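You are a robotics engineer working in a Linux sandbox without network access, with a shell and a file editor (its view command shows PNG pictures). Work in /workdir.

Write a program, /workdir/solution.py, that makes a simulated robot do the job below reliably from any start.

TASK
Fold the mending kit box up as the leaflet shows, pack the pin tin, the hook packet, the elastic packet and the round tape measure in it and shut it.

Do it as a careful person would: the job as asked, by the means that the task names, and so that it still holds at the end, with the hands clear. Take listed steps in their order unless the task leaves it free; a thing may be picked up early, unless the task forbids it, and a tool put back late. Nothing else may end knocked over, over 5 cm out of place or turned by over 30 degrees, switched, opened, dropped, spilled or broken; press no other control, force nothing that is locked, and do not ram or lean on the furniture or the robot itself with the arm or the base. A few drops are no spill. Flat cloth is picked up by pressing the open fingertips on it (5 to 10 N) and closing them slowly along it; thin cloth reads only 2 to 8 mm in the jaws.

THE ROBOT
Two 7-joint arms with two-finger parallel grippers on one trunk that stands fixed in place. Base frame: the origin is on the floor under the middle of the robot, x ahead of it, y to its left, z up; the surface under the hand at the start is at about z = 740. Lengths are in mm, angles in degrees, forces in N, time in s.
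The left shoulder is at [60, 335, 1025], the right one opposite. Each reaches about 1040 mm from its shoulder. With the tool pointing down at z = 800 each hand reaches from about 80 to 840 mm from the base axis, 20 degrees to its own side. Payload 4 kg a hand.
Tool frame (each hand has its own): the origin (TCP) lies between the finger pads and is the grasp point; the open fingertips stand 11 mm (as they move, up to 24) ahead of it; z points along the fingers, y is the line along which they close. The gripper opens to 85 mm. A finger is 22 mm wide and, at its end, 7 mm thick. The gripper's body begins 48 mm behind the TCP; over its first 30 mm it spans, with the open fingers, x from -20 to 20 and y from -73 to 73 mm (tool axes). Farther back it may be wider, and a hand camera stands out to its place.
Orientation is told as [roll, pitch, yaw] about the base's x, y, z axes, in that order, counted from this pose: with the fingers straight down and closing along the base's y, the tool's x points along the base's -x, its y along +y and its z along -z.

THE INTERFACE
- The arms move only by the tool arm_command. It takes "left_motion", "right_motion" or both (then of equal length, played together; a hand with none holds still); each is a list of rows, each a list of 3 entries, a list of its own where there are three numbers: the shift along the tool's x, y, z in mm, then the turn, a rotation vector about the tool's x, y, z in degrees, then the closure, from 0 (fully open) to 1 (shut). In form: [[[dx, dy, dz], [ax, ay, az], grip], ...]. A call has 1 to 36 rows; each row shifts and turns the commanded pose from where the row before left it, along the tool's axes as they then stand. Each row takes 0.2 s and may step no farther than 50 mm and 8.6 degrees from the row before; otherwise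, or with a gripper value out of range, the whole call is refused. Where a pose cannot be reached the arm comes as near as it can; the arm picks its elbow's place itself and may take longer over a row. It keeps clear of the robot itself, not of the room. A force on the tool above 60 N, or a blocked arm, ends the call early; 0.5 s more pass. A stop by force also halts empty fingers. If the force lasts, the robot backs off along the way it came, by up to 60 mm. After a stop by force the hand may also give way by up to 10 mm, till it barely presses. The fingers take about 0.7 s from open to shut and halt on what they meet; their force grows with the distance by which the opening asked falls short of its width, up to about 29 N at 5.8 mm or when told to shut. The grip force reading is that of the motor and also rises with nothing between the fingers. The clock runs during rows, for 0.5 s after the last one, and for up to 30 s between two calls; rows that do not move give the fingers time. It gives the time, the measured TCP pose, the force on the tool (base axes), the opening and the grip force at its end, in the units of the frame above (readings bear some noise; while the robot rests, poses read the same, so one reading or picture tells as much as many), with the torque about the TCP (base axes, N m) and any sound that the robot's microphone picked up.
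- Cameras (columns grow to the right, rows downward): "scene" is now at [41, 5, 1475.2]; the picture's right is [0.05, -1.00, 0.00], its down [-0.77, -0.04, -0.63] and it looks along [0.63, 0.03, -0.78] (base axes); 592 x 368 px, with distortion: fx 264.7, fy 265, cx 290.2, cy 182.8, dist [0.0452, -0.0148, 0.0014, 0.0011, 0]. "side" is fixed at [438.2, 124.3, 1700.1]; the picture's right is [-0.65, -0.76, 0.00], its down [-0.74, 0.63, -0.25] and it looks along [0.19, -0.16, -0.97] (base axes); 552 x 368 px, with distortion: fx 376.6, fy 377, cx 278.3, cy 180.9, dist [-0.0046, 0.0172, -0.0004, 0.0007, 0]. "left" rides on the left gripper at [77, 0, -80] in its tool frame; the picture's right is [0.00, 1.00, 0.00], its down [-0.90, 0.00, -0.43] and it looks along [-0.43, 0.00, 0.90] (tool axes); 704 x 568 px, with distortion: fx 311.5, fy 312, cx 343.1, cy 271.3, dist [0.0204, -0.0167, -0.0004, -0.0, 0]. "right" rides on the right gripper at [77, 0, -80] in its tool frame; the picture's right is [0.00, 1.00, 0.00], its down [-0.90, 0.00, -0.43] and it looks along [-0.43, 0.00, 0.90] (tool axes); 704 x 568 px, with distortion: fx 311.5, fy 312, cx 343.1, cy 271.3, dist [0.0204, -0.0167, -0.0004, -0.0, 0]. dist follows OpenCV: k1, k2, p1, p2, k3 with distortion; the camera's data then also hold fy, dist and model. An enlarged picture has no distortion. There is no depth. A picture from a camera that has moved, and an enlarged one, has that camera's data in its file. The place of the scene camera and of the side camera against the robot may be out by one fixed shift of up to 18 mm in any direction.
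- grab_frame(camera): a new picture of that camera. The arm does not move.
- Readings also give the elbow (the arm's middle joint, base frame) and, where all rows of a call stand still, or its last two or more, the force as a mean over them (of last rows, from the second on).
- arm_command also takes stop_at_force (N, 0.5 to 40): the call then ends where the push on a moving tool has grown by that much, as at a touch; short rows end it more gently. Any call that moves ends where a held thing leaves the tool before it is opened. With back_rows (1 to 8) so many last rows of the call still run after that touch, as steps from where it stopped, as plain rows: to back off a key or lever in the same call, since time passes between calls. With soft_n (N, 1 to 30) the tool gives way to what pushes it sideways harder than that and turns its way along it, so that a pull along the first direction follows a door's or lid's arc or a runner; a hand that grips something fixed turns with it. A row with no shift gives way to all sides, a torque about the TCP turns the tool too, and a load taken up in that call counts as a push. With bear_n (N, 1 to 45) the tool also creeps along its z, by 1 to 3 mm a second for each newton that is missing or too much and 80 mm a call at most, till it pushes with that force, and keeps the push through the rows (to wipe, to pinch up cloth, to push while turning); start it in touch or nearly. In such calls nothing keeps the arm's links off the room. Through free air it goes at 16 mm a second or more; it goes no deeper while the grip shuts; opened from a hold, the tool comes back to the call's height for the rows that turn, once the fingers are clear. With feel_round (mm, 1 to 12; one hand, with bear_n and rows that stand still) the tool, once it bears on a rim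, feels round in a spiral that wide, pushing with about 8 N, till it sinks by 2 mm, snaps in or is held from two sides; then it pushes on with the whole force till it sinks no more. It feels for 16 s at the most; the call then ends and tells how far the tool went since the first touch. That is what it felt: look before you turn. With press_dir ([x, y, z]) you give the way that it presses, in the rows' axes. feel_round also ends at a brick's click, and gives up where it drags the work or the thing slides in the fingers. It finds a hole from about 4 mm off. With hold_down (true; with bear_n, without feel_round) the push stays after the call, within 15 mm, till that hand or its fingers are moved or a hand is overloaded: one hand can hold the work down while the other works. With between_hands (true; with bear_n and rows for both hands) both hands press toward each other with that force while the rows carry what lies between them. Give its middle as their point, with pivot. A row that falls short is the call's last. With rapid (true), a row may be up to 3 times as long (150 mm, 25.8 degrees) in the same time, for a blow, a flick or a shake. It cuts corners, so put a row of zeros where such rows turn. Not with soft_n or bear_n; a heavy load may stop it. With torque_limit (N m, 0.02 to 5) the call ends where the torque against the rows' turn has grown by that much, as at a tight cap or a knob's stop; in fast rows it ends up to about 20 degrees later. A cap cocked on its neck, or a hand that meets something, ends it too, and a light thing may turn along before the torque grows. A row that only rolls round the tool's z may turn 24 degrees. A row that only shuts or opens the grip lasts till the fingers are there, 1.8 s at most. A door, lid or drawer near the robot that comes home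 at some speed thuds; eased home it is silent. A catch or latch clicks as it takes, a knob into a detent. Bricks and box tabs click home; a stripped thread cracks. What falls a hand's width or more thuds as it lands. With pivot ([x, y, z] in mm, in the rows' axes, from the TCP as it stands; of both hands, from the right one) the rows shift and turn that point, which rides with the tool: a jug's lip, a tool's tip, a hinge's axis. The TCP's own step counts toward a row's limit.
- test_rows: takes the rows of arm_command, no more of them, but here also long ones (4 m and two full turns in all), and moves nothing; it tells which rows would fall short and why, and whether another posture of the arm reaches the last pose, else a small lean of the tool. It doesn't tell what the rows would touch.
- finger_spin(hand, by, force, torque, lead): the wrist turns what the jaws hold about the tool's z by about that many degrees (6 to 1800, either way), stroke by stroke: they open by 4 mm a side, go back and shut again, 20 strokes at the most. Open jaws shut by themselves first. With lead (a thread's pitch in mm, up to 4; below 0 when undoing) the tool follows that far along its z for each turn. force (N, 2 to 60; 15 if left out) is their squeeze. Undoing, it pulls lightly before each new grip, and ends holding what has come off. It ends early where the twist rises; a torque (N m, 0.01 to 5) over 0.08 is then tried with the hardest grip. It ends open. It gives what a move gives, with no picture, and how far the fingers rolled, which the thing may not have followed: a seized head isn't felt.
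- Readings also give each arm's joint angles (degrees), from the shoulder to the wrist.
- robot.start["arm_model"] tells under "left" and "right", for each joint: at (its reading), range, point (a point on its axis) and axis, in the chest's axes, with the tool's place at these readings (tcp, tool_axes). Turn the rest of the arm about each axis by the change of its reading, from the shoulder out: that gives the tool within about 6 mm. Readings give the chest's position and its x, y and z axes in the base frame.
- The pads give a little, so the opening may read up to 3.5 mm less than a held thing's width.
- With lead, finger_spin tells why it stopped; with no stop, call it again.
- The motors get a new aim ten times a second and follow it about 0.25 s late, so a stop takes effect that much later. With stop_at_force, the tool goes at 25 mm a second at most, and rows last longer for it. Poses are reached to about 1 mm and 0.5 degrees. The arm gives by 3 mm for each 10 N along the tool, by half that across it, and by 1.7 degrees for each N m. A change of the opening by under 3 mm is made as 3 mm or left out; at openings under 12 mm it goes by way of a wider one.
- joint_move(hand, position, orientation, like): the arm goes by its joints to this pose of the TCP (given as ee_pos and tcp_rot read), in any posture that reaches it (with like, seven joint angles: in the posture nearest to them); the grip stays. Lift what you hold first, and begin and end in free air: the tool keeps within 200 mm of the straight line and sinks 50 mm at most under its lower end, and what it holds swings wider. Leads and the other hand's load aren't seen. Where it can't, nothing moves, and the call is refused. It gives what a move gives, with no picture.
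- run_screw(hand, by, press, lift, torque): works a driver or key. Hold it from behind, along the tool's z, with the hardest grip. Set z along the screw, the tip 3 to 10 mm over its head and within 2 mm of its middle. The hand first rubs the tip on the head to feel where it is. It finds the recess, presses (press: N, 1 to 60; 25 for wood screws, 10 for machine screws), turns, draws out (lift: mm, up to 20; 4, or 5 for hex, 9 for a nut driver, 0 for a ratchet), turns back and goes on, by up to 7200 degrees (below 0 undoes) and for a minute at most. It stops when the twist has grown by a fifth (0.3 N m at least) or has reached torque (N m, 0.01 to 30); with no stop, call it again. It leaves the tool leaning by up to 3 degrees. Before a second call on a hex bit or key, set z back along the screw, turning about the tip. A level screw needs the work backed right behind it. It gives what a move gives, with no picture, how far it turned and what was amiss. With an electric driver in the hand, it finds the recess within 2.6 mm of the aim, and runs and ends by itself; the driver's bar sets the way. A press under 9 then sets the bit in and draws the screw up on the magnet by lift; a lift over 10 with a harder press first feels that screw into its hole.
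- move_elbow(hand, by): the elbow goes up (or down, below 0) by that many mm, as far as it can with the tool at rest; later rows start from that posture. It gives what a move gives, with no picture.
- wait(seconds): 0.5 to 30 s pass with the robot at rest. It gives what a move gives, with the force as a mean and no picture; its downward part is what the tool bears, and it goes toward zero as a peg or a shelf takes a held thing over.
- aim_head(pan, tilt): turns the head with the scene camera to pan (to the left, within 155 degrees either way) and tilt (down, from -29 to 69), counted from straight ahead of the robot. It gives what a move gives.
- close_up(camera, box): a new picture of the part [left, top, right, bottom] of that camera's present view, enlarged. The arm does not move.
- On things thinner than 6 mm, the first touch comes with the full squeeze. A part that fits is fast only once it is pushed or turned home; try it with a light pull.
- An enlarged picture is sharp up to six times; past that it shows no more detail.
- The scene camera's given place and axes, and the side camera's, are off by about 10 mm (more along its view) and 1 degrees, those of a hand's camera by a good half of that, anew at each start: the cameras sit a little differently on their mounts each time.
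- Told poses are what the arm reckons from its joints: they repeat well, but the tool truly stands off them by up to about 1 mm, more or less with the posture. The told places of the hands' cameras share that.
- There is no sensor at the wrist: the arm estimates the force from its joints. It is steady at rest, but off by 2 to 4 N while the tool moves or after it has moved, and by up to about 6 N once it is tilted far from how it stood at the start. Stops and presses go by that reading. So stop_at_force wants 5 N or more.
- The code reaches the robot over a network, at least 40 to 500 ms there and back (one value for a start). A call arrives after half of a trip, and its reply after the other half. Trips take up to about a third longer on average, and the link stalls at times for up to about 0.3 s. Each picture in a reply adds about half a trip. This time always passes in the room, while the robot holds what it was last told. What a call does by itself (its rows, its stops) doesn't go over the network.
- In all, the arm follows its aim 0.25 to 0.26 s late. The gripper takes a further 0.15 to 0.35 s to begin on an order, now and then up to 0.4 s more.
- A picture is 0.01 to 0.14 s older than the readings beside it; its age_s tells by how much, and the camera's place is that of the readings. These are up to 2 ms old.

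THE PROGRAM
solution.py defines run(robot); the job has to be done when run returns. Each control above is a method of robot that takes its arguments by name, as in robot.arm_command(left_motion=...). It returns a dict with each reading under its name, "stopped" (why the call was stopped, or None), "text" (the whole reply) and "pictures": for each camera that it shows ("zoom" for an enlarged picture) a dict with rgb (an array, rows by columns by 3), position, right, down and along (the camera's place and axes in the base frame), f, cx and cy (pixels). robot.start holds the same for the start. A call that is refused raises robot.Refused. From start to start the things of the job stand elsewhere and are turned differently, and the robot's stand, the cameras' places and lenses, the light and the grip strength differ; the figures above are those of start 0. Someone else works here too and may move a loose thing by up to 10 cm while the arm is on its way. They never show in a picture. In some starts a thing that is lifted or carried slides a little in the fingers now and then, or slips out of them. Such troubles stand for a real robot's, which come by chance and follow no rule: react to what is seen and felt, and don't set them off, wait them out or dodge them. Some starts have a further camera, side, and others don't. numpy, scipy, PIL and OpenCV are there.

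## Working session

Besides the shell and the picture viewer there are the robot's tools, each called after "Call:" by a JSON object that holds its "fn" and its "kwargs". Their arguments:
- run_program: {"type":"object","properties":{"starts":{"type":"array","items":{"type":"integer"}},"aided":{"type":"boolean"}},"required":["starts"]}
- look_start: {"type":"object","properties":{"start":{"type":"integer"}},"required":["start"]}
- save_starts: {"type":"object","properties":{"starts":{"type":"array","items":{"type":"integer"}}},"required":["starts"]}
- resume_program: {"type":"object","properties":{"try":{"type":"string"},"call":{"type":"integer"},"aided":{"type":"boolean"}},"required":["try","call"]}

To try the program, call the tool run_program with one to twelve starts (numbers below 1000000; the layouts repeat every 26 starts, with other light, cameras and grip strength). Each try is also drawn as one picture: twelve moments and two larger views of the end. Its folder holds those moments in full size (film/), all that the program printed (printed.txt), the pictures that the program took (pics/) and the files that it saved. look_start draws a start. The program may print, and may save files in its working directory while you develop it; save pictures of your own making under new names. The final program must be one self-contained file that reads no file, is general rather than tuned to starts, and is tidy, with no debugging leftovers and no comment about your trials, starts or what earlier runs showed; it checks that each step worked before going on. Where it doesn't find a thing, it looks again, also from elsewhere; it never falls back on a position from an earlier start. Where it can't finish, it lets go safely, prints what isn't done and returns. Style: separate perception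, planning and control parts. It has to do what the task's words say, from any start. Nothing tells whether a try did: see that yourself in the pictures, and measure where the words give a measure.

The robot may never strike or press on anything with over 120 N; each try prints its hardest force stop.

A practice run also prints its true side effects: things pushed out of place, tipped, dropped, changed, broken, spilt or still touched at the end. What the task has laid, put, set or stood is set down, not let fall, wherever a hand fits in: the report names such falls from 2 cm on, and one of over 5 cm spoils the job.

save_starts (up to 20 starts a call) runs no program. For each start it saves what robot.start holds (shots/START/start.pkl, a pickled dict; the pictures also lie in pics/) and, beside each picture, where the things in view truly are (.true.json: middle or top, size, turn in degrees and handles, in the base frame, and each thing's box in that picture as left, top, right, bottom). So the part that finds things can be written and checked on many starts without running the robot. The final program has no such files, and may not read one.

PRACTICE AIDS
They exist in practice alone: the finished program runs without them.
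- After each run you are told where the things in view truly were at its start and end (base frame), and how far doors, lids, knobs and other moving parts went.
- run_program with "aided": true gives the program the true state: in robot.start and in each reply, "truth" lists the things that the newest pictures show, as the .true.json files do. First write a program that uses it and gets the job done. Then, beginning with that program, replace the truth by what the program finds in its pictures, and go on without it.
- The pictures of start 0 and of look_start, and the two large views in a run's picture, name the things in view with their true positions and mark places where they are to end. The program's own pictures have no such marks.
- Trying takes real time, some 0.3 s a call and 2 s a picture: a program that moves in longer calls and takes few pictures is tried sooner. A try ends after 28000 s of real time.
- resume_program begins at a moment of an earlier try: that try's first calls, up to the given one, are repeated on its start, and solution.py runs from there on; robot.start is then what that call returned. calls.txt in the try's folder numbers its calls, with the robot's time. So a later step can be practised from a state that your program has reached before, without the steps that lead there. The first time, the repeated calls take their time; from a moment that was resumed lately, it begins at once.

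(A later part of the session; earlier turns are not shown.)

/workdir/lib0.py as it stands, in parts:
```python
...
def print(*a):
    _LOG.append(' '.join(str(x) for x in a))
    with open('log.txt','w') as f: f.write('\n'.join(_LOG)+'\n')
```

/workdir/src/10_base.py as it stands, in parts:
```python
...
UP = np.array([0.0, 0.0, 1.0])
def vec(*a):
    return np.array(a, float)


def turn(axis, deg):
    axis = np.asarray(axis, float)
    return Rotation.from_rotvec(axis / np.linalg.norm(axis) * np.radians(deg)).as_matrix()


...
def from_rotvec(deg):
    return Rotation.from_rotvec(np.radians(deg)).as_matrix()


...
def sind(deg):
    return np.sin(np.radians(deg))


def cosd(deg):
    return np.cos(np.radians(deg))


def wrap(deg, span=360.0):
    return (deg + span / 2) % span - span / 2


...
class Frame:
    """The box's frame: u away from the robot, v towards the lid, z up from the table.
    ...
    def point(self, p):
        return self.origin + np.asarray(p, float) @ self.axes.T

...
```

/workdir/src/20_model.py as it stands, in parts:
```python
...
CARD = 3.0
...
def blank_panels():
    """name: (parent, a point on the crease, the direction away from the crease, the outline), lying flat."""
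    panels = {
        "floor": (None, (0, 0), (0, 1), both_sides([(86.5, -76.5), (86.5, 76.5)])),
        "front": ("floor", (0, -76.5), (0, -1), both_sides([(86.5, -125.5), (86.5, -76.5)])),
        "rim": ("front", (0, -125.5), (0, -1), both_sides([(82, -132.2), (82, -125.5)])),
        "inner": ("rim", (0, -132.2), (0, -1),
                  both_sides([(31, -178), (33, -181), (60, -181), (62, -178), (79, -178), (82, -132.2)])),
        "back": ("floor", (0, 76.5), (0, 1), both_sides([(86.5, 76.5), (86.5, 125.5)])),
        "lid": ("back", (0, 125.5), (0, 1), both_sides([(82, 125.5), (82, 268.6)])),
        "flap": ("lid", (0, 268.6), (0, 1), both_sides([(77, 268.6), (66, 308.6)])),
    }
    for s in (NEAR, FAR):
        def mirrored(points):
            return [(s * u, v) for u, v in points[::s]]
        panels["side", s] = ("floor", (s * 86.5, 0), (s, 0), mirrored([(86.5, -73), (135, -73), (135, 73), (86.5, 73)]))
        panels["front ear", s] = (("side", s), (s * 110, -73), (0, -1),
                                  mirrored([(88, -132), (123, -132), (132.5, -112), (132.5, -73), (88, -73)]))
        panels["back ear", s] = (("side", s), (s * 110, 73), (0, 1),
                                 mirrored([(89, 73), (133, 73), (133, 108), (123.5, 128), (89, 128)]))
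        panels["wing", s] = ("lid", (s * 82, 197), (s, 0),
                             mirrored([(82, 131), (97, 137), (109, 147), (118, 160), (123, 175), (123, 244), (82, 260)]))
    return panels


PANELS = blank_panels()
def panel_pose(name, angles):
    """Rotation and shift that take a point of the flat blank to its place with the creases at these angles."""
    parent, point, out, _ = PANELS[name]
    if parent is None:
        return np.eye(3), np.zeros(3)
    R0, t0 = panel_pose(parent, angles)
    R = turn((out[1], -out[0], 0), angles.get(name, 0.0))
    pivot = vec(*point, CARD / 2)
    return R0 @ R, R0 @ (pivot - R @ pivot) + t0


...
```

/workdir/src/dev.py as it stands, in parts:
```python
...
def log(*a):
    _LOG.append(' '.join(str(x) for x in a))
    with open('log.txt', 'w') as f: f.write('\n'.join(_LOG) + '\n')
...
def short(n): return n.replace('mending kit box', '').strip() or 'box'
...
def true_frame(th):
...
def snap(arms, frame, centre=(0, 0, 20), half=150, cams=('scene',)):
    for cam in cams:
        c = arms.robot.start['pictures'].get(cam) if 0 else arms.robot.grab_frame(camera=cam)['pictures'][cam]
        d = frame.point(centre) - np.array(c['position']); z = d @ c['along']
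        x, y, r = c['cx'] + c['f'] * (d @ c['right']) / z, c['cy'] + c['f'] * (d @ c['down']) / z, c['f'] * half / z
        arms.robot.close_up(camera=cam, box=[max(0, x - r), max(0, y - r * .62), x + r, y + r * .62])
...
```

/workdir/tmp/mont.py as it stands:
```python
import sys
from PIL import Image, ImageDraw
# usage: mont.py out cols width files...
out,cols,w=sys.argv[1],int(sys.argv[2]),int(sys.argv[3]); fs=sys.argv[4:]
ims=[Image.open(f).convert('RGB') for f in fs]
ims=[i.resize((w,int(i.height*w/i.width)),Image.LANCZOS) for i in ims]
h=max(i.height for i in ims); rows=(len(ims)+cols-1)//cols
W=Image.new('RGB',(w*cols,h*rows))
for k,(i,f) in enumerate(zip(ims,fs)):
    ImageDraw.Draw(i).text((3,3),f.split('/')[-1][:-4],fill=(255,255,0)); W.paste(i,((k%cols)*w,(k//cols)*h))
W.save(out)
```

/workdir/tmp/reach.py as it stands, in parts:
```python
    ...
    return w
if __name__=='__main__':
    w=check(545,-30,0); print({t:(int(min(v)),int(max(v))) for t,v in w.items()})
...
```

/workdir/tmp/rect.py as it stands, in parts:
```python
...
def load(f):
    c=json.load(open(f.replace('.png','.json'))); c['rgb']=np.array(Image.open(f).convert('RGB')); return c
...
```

View /workdir/tmp/a.png

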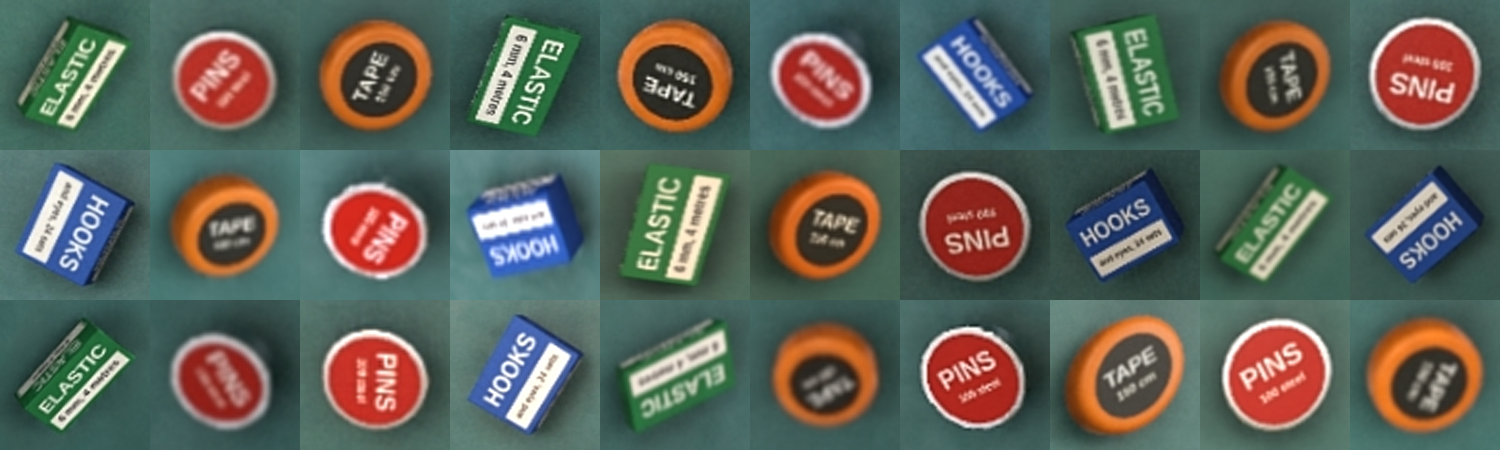

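```bash
cd /workdir && python3 - <<'E'
s=open('src/20_model.py').read()
s=s.replace('''"floor": (None, (0, 0), (0, 1), both''','''"floor": (None, (0, 76.5), (0, -1), both''')
s=s.replace('''    if parent is None:
        return np.eye(3), np.zeros(3)
    R0, t0 = panel_pose(parent, angles)
''','''    R0, t0 = panel_pose(parent, angles) if parent else (np.eye(3), np.zeros(3))
''')
s=s.rstrip()+'''


def carried_by(crease):
    """The panels that move with a crease."""
    return [crease] + [n for name, panel in PANELS.items() if panel[0] == crease for n in carried_by(name)]


def panel_chart():
    """A chart of the flat blank, two cells to the millimetre, that holds each panel's number (-1: no card)."""
    chart = np.full((600, 1040), -1, np.int32)
    for number, (_, _, _, outline) in enumerate(PANELS.values()):
        cv2.fillPoly(chart, [np.round((vec(*outline) + (150, 195)) * 2).astype(np.int32)[:, ::-1]], number)
    return chart


CHART = panel_chart()


def panel_at(uv):
    cell = np.clip(np.nan_to_num((uv + (150, 195)) * 2 + 0.5), 0, vec(*CHART.shape) - 1).astype(int)
    return CHART[cell[..., 0], cell[..., 1]]


def outline_points(spacing=5.0):
    """Points along all outlines: their panel's number, place, outward normal, and whether the card is cut there."""
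    rows = []
    for number, (_, _, _, outline) in enumerate(PANELS.values()):
        for a, b in zip(vec(*outline), np.roll(outline, -1, 0)):
            length = np.linalg.norm(b - a)
            normal = vec(b[1] - a[1], a[0] - b[0]) / length
            if cv2.pointPolygonTest(np.float32(outline), tuple((a + b) / 2 + normal * 0.3), False) > 0:
                normal = -normal
            count = int(length / spacing)
            rows += [[number, *(a + (b - a) * (i + 0.5) / count), 0, *normal, 0] for i in range(count)]
    rows = np.array(rows)
    return rows[:, 0].astype(int), rows[:, 1:4], rows[:, 4:], panel_at(rows[:, 1:3] + rows[:, 4:6]) < 0


EDGE_PANEL, EDGE_PLACE, EDGE_NORMAL, EDGE_CUT = outline_points()


class Box:
    """Where the box is and how far each crease is folded; the floor's angle is its tilt about the back crease."""

    def __init__(self, frame, angles=()):
        self.frame, self.angles = frame, dict(angles)

    def panels(self):
        """Rotation and shift from the flat blank to the base frame, for all panels."""
        R, t = map(np.array, zip(*(panel_pose(name, self.angles) for name in PANELS)))
        return self.frame.axes @ R, self.frame.point(t)

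    def place(self, panel, points):
        R, t = self.panels()
        return np.einsum("nij,nj->ni", R[panel], points) + t[panel]

    def depth(self, eye, rays, levels):
        """How far along each ray the first panel is met, taken at these levels of the card's thickness."""
        nearest = np.full(len(rays), np.inf)
        for number, (R, t) in enumerate(zip(*self.panels())):
            start, way = (eye - t) @ R, rays @ R
            for level in levels:
                along = (level - start[2]) / np.where(np.abs(way[:, 2]) < 1e-9, 1e-9, way[:, 2])
                met = panel_at(start[:2] + way[:, :2] * along[:, None]) == number
                nearest[met] = np.minimum(nearest[met], along[met])
        return nearest

    def changed(self, by=(0, 0, 0, 0), angles=()):
        """This box shifted by x, y, yaw and z, with some creases at other angles."""
        f = self.frame
        return Box(Frame(f.x + by[0], f.y + by[1], f.yaw + by[2], f.side, f.z + by[3]), {**self.angles, **dict(angles)})


# name: (length, width, whether it is round, colour as log(red / green) and log(blue / green))
ITEMS = {
    "pin tin": (48.0, 48.0, True, (1.1, -0.18)),
    "hook packet": (56.0, 38.0, False, (-0.51, 0.55)),
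    "elastic packet": (66.0, 36.0, False, (-0.68, -0.46)),
    "tape measure": (50.0, 50.0, True, (0.62, -0.89)),
}
ITEM_HEIGHT = 18.0

'''
open('src/20_model.py','w').write(s)
s=open('src/10_base.py').read()
s=s.replace('''def turn(axis, deg):
    axis = np.asarray(axis, float)
    return Rotation.from_rotvec(axis / np.linalg.norm(axis) * np.radians(deg)).as_matrix()
''','''def unit(v):
    return v / np.linalg.norm(v, axis=-1, keepdims=True)


def turn(axis, deg):
    x, y, z = unit(vec(*axis))
    K = np.array([[0, -z, y], [z, 0, -x], [-y, x, 0]])
    return np.eye(3) + sind(deg) * K + (1 - cosd(deg)) * K @ K
''')
open('src/10_base.py','w').write(s)
E
cat > src/30_see.py <<'E'

# ---------------------------------------------------------------- perception: pictures
COLOURS = {"table": (-0.39, -0.06), "card": (0.19, -0.33), "grey": (0.02, -0.04),
           **{name: item[3] for name, item in ITEMS.items()}}


def sample(image, uv):
    """An image's values at these pixel positions (an array of rows of them)."""
    uv = uv.astype(np.float32)
    return cv2.remap(image, uv[..., 0], uv[..., 1], cv2.INTER_LINEAR, borderMode=cv2.BORDER_CONSTANT)


class View:
    """A picture, sorted into colours, and its camera, set right by the error of its mount."""

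    def __init__(self, picture, mount_error=np.zeros(6)):
        self.picture = picture
        self.set_mount(mount_error)
        rgb = picture["rgb"].astype(np.float32)
        logs = np.log(cv2.GaussianBlur(rgb, (0, 0), 0.8) + 4)
        tint = logs[..., ::2] - logs[..., 1:2]
        teal = (tint[..., 0] < -0.22) & (np.abs(tint[..., 1]) < 0.28) & (rgb[..., 1] > 35)
        cast = np.median(tint[teal], axis=0) - COLOURS["table"] if teal.sum() > 2000 else np.zeros(2)
        nearest = np.argmin([np.sum((tint - cast - colour) ** 2, axis=-1) for colour in COLOURS.values()], axis=0)
        nearest[logs.max(axis=-1) < np.log(34)] = list(COLOURS).index("grey")
        self.mask = {name: np.float32(nearest == i) for i, name in enumerate(COLOURS)}
        self.red = np.ascontiguousarray(rgb[..., 0])
        self.not_card = np.float32(rgb[..., 1] * np.exp(COLOURS["card"][0] + cast[0]) - self.red)

    def set_mount(self, error):
        told = np.array([self.picture[k] for k in ("right", "down", "along")], float)
        self.eye = vec(*self.picture["position"]) + error[:3] @ told
        self.axes = from_rotvec(error[3:]).T @ told

    def project(self, points):
        c = self.picture
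        d = (points - self.eye) @ self.axes.T
        x, y = np.moveaxis(np.clip(d[..., :2] / np.maximum(d[..., 2:], 1.0), -1.6, 1.6), -1, 0)
        k1, k2, p1, p2, k3 = c.get("dist", np.zeros(5))
        r2 = x * x + y * y
        k = 1 + r2 * (k1 + r2 * (k2 + r2 * k3))
        return np.stack([c["f"] * (x * k + 2 * p1 * x * y + p2 * (r2 + 2 * x * x)) + c["cx"],
                         c.get("fy", c["f"]) * (y * k + p1 * (r2 + 2 * y * y) + 2 * p2 * x * y) + c["cy"]], -1)

    def chart(self, name, xs, ys, z):
        """Where a colour shows, as a chart of a level plane with a row for each x and a column for each y."""
        x, y = np.meshgrid(xs, ys, indexing="ij")
        return sample(self.mask[name], self.project(np.stack([x, y, np.full(x.shape, z)], -1)))


# ---------------------------------------------------------------- perception: the box's edges
class Edges:
    """The edges of a box that a view can show: its outline against the table, and the dark cuts in front of card."""

    def __init__(self, view, box, panels=None):
        self.view = view
        chosen = np.isin(EDGE_PANEL, [list(PANELS).index(name) for name in panels or PANELS])
        panel, place, cut = EDGE_PANEL[chosen], EDGE_PLACE[chosen], EDGE_CUT[chosen]
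        R = box.panels()[0][panel]
        face, outward = R[:, :, 2], np.einsum("nij,nj->ni", R, EDGE_NORMAL[chosen])
        middle = box.place(panel, place + UP * CARD / 2)
        distance = np.linalg.norm(middle - view.eye, axis=1)
        ray = (middle - view.eye) / distance[:, None]
        along = np.cross(outward, face)
        across = unit(np.cross(along, ray))
        across *= np.sign(np.sum(across * outward, axis=1) + 1e-9)[:, None]
        level = np.sign(np.sum(across * face, axis=1)) * CARD / 2
        beyond = middle + face * level[:, None] + across * 1.5
        outline = np.isinf(box.depth(view.eye, unit(beyond - view.eye), (0, CARD / 2, CARD)))
        in_sight = box.depth(view.eye, ray, (CARD / 2,)) > distance - 4
        dark = cut & ~outline & in_sight & (np.sum(outward * ray, axis=1) < -0.45)
        keep = (outline | dark) & (np.abs(np.sum(along * ray, axis=1)) < 0.95)
        self.panel, self.dark = panel[keep], dark[keep]
        self.place = (place + UP * (CARD / 2 + level * outline)[:, None])[keep]
        points = box.place(self.panel, self.place)
        self.uv = view.project(points)
        self.tangent = view.project(points + along[keep]) - self.uv
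        normal = unit(self.tangent[:, ::-1] * (1, -1) + 1e-9)
        self.normal = normal * np.sum(normal * (view.project(points + across[keep]) - self.uv), axis=1, keepdims=True)

    def find(self, reach):
        """Looks across each edge, up to so many mm either way, and keeps those that are found."""
        view, steps = self.view, np.arange(-reach - 7, reach + 7.01, 0.25)
        lines = self.uv[:, None] + self.normal[:, None] * steps[:, None]

        def band(values, start, end):
            total = np.cumsum(values, axis=1)
            first, last, count = int(28 + start * 4), int(28 + end * 4), len(steps) - 56
            return (total[:, last:last + count] - total[:, first - 1:first - 1 + count]) / (last - first + 1)

        def smeared(image, half):
            return np.mean([sample(image, lines + self.tangent[:, None] * s) for s in np.linspace(-half, half, 5)], axis=0)

        card, not_card, red = sample(view.mask["card"], lines), smeared(view.not_card, 1.5), smeared(view.red, 5)
        outline = (band(not_card, 0, 2) - band(not_card, -2, 0)) / (band(not_card, 2, 4).clip(10) * 0.3)
        outline *= (band(card, -6.5, -2) > 0.4) & (band(sample(view.mask["table"], lines), 2, 5) > 0.7)
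        flanks = np.minimum(band(red, -5, -3), band(red, 3, 5))
        dark = (flanks - band(red, -1, 1)) / (flanks + 10) / 0.18
        dark *= (band(card, -6, -3) > 0.7) & (band(card, 3, 6) > 0.7)
        strength = np.where(self.dark[:, None], dark, outline)
        offsets = steps[28:-28]
        best = np.argmax(strength * (1 - 0.3 * np.abs(offsets) / reach), axis=1)
        peak = strength[np.arange(len(best)), best]
        weight = (strength - 0.7 * peak[:, None]).clip(0) * (np.abs(offsets - offsets[best][:, None]) < 2) + 1e-9
        self.offset = weight @ offsets / weight.sum(axis=1)
        self.found = (peak > 1) & (best > 0) & (best < len(offsets) - 1)
        return self

    def misfit(self, box):
        """How far, in mm, the found edges lie from those of this box."""
        f = self.found
        gap = self.uv[f] - self.view.project(box.place(self.panel[f], self.place[f]))
        return self.offset[f] + np.sum(gap * self.normal[f], axis=1) / np.sum(self.normal[f] ** 2, axis=1)


def solve(misfit, start, spread, scale):
    """Robust least squares for parameters that are expected within `spread` of zero. Gives them and their errors."""
    x, spread = np.array(start, float), np.array(spread, float)
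    for _ in range(3):
        r = misfit(x)
        J = np.array([(misfit(x + step) - r) / 0.02 for step in np.eye(len(x)) * 0.02]).T
        change = np.zeros(len(x))
        for _ in range(6):
            weight = 1 / (1 + ((r + J @ change) / scale) ** 2) ** 2
            normal = J.T @ (J * weight[:, None]) + np.diag(spread ** -2)
            change = -np.linalg.solve(normal, J.T @ (weight * r) + x / spread ** 2)
        x = x + change
    return x, np.sqrt(np.diag(np.linalg.inv(normal)))


def search_box(view, box, yaws, radius):
    """The box, moved to where its outline covers most card and least table."""
    f, cell = box.frame, 4.0
    grid = np.arange(-90 - radius // cell, 91 + radius // cell) * cell
    seen = view.chart("card", f.x + grid, f.y + grid, f.z) - view.chart("table", f.x + grid, f.y + grid, f.z)
    best = (-np.inf, box)
    for yaw in yaws:
        shape = np.zeros((181, 181), np.float32)
        for (R, t), panel in zip(zip(*box.changed((0, 0, yaw, 0)).panels()), PANELS.values()):
            rays = np.insert(panel[3], 2, CARD, axis=1) @ R.T + t - view.eye
            shadow = view.eye + rays * (f.z - view.eye[2]) / rays[:, 2:] - f.origin
            cv2.fillPoly(shape, [np.int32((shadow[:, 1::-1] / cell + 90) * 16)], 1, shift=4)
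        _, score, _, (column, row) = cv2.minMaxLoc(cv2.matchTemplate(seen, shape, cv2.TM_CCORR))
        if score > best[0]:
            best = (score, box.changed((grid[row + 90], grid[column + 90], yaw, 0)))
    return best[1]


def scan_crease(view, box, crease, low, high):
    """The box with this crease at the angle at which most of its panels' edges are found."""
    def score(angle):
        edges = Edges(view, box.changed(angles={crease: angle}), carried_by(crease)).find(3)
        return np.sum(edges.found * (1 - (edges.offset / 3) ** 2))

    angles = np.arange(low, high + 1, 3.0)
    return box.changed(angles={crease: angles[np.argmax([score(a) for a in angles])]})


def fit_box(views, box, creases=(), reaches=(8, 4, 2.5)):
    """Fits the box's place and these creases. Gives the box, the parameters' errors and the number of edge points."""
    def at(x):
        return box.changed((*x[:3], 0), {c: box.angles.get(c, 0) + a for c, a in zip(creases, x[3:])})

    x = np.zeros(3 + len(creases))
    for reach in reaches:
        edges = [Edges(view, at(x)).find(reach) for view in views]
        x, error = solve(lambda x: np.concatenate([e.misfit(at(x)) for e in edges]), x,
                         [20, 20, 10] + [10] * len(creases), reach / 2)
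    return at(x), error, sum(np.sum(np.abs(e.misfit(at(x))) < 1.2) for e in edges)


def fit_mounts(shots, box):
    """From (camera, view) pairs of the flat blank: its place, the table's height and each camera's mount error."""
    cameras = ("left", "right", "scene")

    def at(x):
        for camera, view in shots:
            view.set_mount(x[4:].reshape(3, 6)[cameras.index(camera)])
        return box.changed(x[:4])

    def misfit(x):
        now = at(x)
        return np.concatenate([e.misfit(now) for e in edges])

    x = np.zeros(22)
    spread = vec(*[50, 50, 10, 3], *[5, 5, 5, 0.5, 0.5, 0.5] * 2, *[12, 12, 12, 1, 1, 1]) / 4
    for reach in (25, 12, 5, 2.5):
        now = at(x)
        edges = [Edges(view, now).find(reach) for _, view in shots]
        x, _ = solve(misfit, x, spread, reach / 2)
    now = at(x)
    agreeing = [np.sum(np.abs(e.misfit(now)) < 1.2) for e in edges]
    return now, dict(zip(cameras, x[4:].reshape(3, 6))), agreeing

E
cat > tmp/t_cal.py <<'E'
import sys,glob,pickle,time
src=''.join(open(f).read() for f in sorted(glob.glob('/workdir/src/[0-3]*.py'))+['/workdir/src/dev.py']); exec(src)
def draw(view,box,reach=3,s=2):
    im=cv2.resize(view.picture['rgb'],None,fx=s,fy=s,interpolation=cv2.INTER_CUBIC); e=Edges(view,box).find(reach)
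    for uv,d,f,o,n in zip(e.uv,e.dark,e.found,e.offset,e.normal):
        p=(uv+.5)*s-.5; cv2.circle(im,tuple(np.int32(p*16)),24,((255,255,0) if d else (255,0,255)) if f else (0,120,255),-1,cv2.LINE_AA,4)
    return im
def loadrun(d):
    out={}
    for f in sorted(glob.glob(d+'/d*.pkl')):
        out.setdefault(f.split('_')[-1][:-4],pickle.load(open(f,'rb')))
    return out
if __name__=='__main__':
  RES=[]
  for d in sys.argv[1:]:
    D=loadrun(d); t0=time.time()
    th={short(t['name']):t for k,r in D.items() if k.startswith('cal') or k=='flat-full' for t in r['truth']}; tf=true_frame(th)
    v=View(D['flat-full']['pictures']['scene'])
    b=search_box(v,Box(Frame(600,0,0,1,740.)),np.arange(-180,180,4),300); f=b.frame
    b=Box(Frame(f.x,f.y,wrap(f.yaw,180),1 if abs(f.yaw)<90 else -1,740.))
    shots=[('scene',View(D['flat']['pictures']['zoom']))]+[(h,View(D[f'cal{h}{i}']['pictures'][h])) for h in('left','right') for i in range(4)]
    t1=time.time(); bb,m,ag=fit_mounts(shots,b); f=bb.frame
    print(d,'coarse',np.round([b.frame.x-tf.x,b.frame.y-tf.y,b.frame.yaw-tf.yaw],1),'fine',np.round([f.x-tf.x,f.y-tf.y,f.yaw-tf.yaw,f.z-740],2),[int(a) for a in ag],round(t1-t0,1),round(time.time()-t1,1))
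    for k in m: print('  ',k,m[k].round(2))
    for c,v in shots:
        e=Edges(v,bb).find(3); RES+=[(p,*pl[:2],o) for p,pl,o in zip(e.panel[e.found],e.place[e.found],e.offset[e.found])]
    print('  rms',[float(np.sqrt(np.mean(Edges(v,bb).find(3).misfit(bb)**2)).round(2)) for c,v in shots])
  pickle.dump(RES,open('/workdir/tmp/res.pkl','wb'))
  from PIL import Image
  Image.fromarray(draw(shots[1][1],bb)).save('/workdir/tmp/a.png')
E
python3 tmp/t_cal.py runs/033_start18 runs/033_start2 runs/033_start7
```

```text
runs/033_start18 coarse [24.  14.9  2.4] fine [-1.05  0.12  0.4   0.28] [231, 171, 168, 158, 186, 170, 153, 167, 201] 1.4 2.8
   left [-1.94  0.52  7.82 -0.1   0.31  0.23]
   right [ 2.96  1.09  2.15 -0.16  0.59  0.05]
   scene [ 8.34  5.96 -1.22 -0.82  0.14 -0.13]
  rms [0.76, 0.57, 0.78, 0.58, 0.95, 0.75, 0.74, 0.68, 0.79]
runs/033_start2 coarse [-9.5 -8.2  0.4] fine [ 0.75  0.87 -0.21 -2.2 ] [272, 179, 242, 180, 220, 180, 217, 177, 236] 1.4 2.8
   left [ 2.19 -2.97  3.83  0.15 -0.11 -0.17]
   right [-2.52 -1.1  -5.45 -0.33 -0.21 -0.34]
   scene [-12.35  -6.58   4.61  -0.06   0.16  -0.07]
  rms [0.79, 0.86, 0.71, 0.78, 0.95, 0.75, 0.83, 0.81, 0.89]
runs/033_start7 coarse [-17.3  -5.3  -2.4] fine [ 0.39 -0.29 -0.03 -1.65] [250, 185, 140, 183, 201, 176, 132, 175, 239] 1.3 2.9
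   left [-0.26  1.37 -0.66  0.27  0.03  0.26]
   right [ 4.34  2.05 10.31 -0.48  0.2   0.07]
   scene [-7.65 -0.09  2.63  0.77 -0.01 -1.04]
  rms [0.8, 0.81, 0.97, 0.54, 0.85, 0.74, 0.73, 0.7, 0.75]
```

```bash
cd /workdir && cat > tmp/plotres.py <<'E'
import sys,glob,pickle
src=''.join(open(f).read() for f in sorted(glob.glob('/workdir/src/[0-2]*.py'))); exec(src)
R=pickle.load(open('/workdir/tmp/res.pkl','rb')); d={}
for p,u,v,o in R: d.setdefault((p,round(u,1),round(v,1)),[]).append(o)
S=3; im=np.full((320*S,540*S,3),255,np.uint8)
def P(u,v): return (int((v+205)*S),int((u+160)*S))
for n,pn in PANELS.items(): cv2.polylines(im,[np.array([P(*q) for q in pn[3]])],True,(150,150,150))
k=0
for (p,u,v),o in d.items():
    i=np.argmin(np.hypot(EDGE_PLACE[:,0]-u,EDGE_PLACE[:,1]-v)+(EDGE_PANEL!=p)*99); n=EDGE_NORMAL[i]; m=np.median(o)
    if len(o)<4: continue
    cv2.line(im,P(u,v),P(u+n[0]*m*6,v+n[1]*m*6),(255,0,0) if m>0 else (0,0,255),2)
    k+=1
    if k%3==0 and u>-20: cv2.putText(im,'%.1f'%m,P(u-n[0]*10+1,v-n[1]*10-4),0,.42,(0,0,0))
from PIL import Image; Image.fromarray(im).save('/workdir/tmp/b.png')
E
python3 tmp/plotres.py
```

```text
(no output)
```

View /workdir/tmp/b.png

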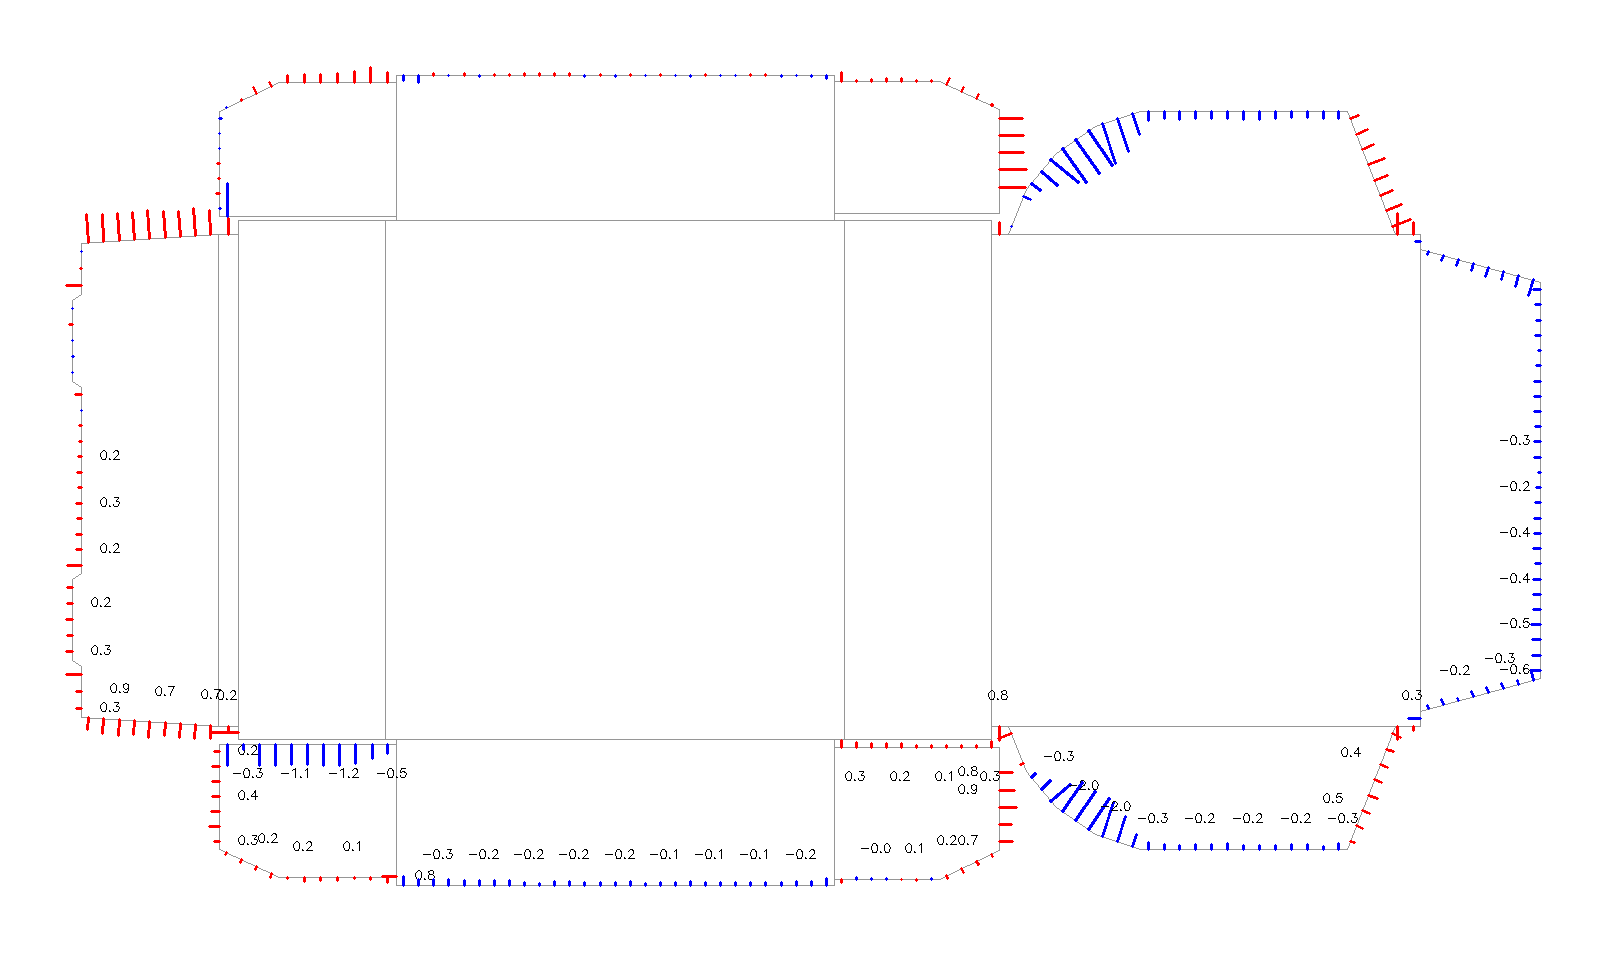

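```bash
cd /workdir && python3 - <<'E'
s=open('src/20_model.py').read()
s=s.replace("[(82, -132.2), (82, -125.5)]","[(83, -132.2), (83, -125.5)]")
s=s.replace("[(31, -178), (33, -181), (60, -181), (62, -178), (79, -178), (82, -132.2)]","[(30, -178), (33, -181), (60, -181), (63, -178), (80.3, -178), (83, -132.2)]")
s=s.replace("[(88, -132), (123, -132), (132.5, -112), (132.5, -73), (88, -73)]","[(89, -132), (123, -132), (133, -112), (133, -73), (89, -73)]")
s=s.replace("(133, 108), (123.5, 128), (89, 128)","(133, 109), (123, 129), (89, 129)")
s=s.replace("[(82, 131), (97, 137), (109, 147), (118, 160), (123, 175), (123, 244), (82, 260)]","[(82, 131), (96.5, 137.3), (107.3, 148.3), (116.2, 161.5), (122.8, 177), (122.8, 244.7), (82, 261)]")
open('src/20_model.py','w').write(s)
E
python3 tmp/t_cal.py runs/033_start18 runs/033_start2 runs/033_start7; python3 tmp/plotres.py; python3 tmp/mont.py tmp/b.png 2 900 tmp/a.png tmp/b.png
```

```text
runs/033_start18 coarse [24.  14.9  2.4] fine [-0.76 -0.11  0.38  0.3 ] [249, 176, 183, 161, 209, 181, 168, 169, 235] 1.5 3.0
   left [-2.03  0.94  7.63 -0.06  0.34  0.12]
   right [ 2.59  0.63  1.54 -0.23  0.66  0.01]
   scene [ 9.15  6.12 -1.37 -0.79  0.1  -0.19]
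  rms [0.43, 0.35, 0.55, 0.41, 0.74, 0.52, 0.48, 0.56, 0.55]
runs/033_start2 coarse [-9.5 -8.2  0.4] fine [ 0.66  1.   -0.19 -2.15] [307, 200, 259, 195, 278, 198, 250, 194, 269] 1.5 3.0
   left [ 2.63 -2.57  3.52  0.2  -0.19 -0.11]
   right [-2.41 -0.82 -5.46 -0.29 -0.22 -0.34]
   scene [-12.52  -6.46   4.36  -0.06   0.17  -0.04]
  rms [0.41, 0.56, 0.42, 0.57, 0.61, 0.39, 0.47, 0.51, 0.56]
runs/033_start7 coarse [-17.3  -5.3  -2.4] fine [ 0.01  0.08 -0.04 -1.91] [284, 211, 167, 192, 228, 198, 143, 189, 254] 1.4 3.0
   left [-0.85  1.04 -0.48  0.25  0.09  0.33]
   right [ 4.22  2.27 10.65 -0.43  0.19  0.12]
   scene [-8.57  1.19  2.71  0.82  0.02 -1.  ]
  rms [0.42, 0.5, 0.67, 0.35, 0.51, 0.46, 0.5, 0.39, 0.59]
```

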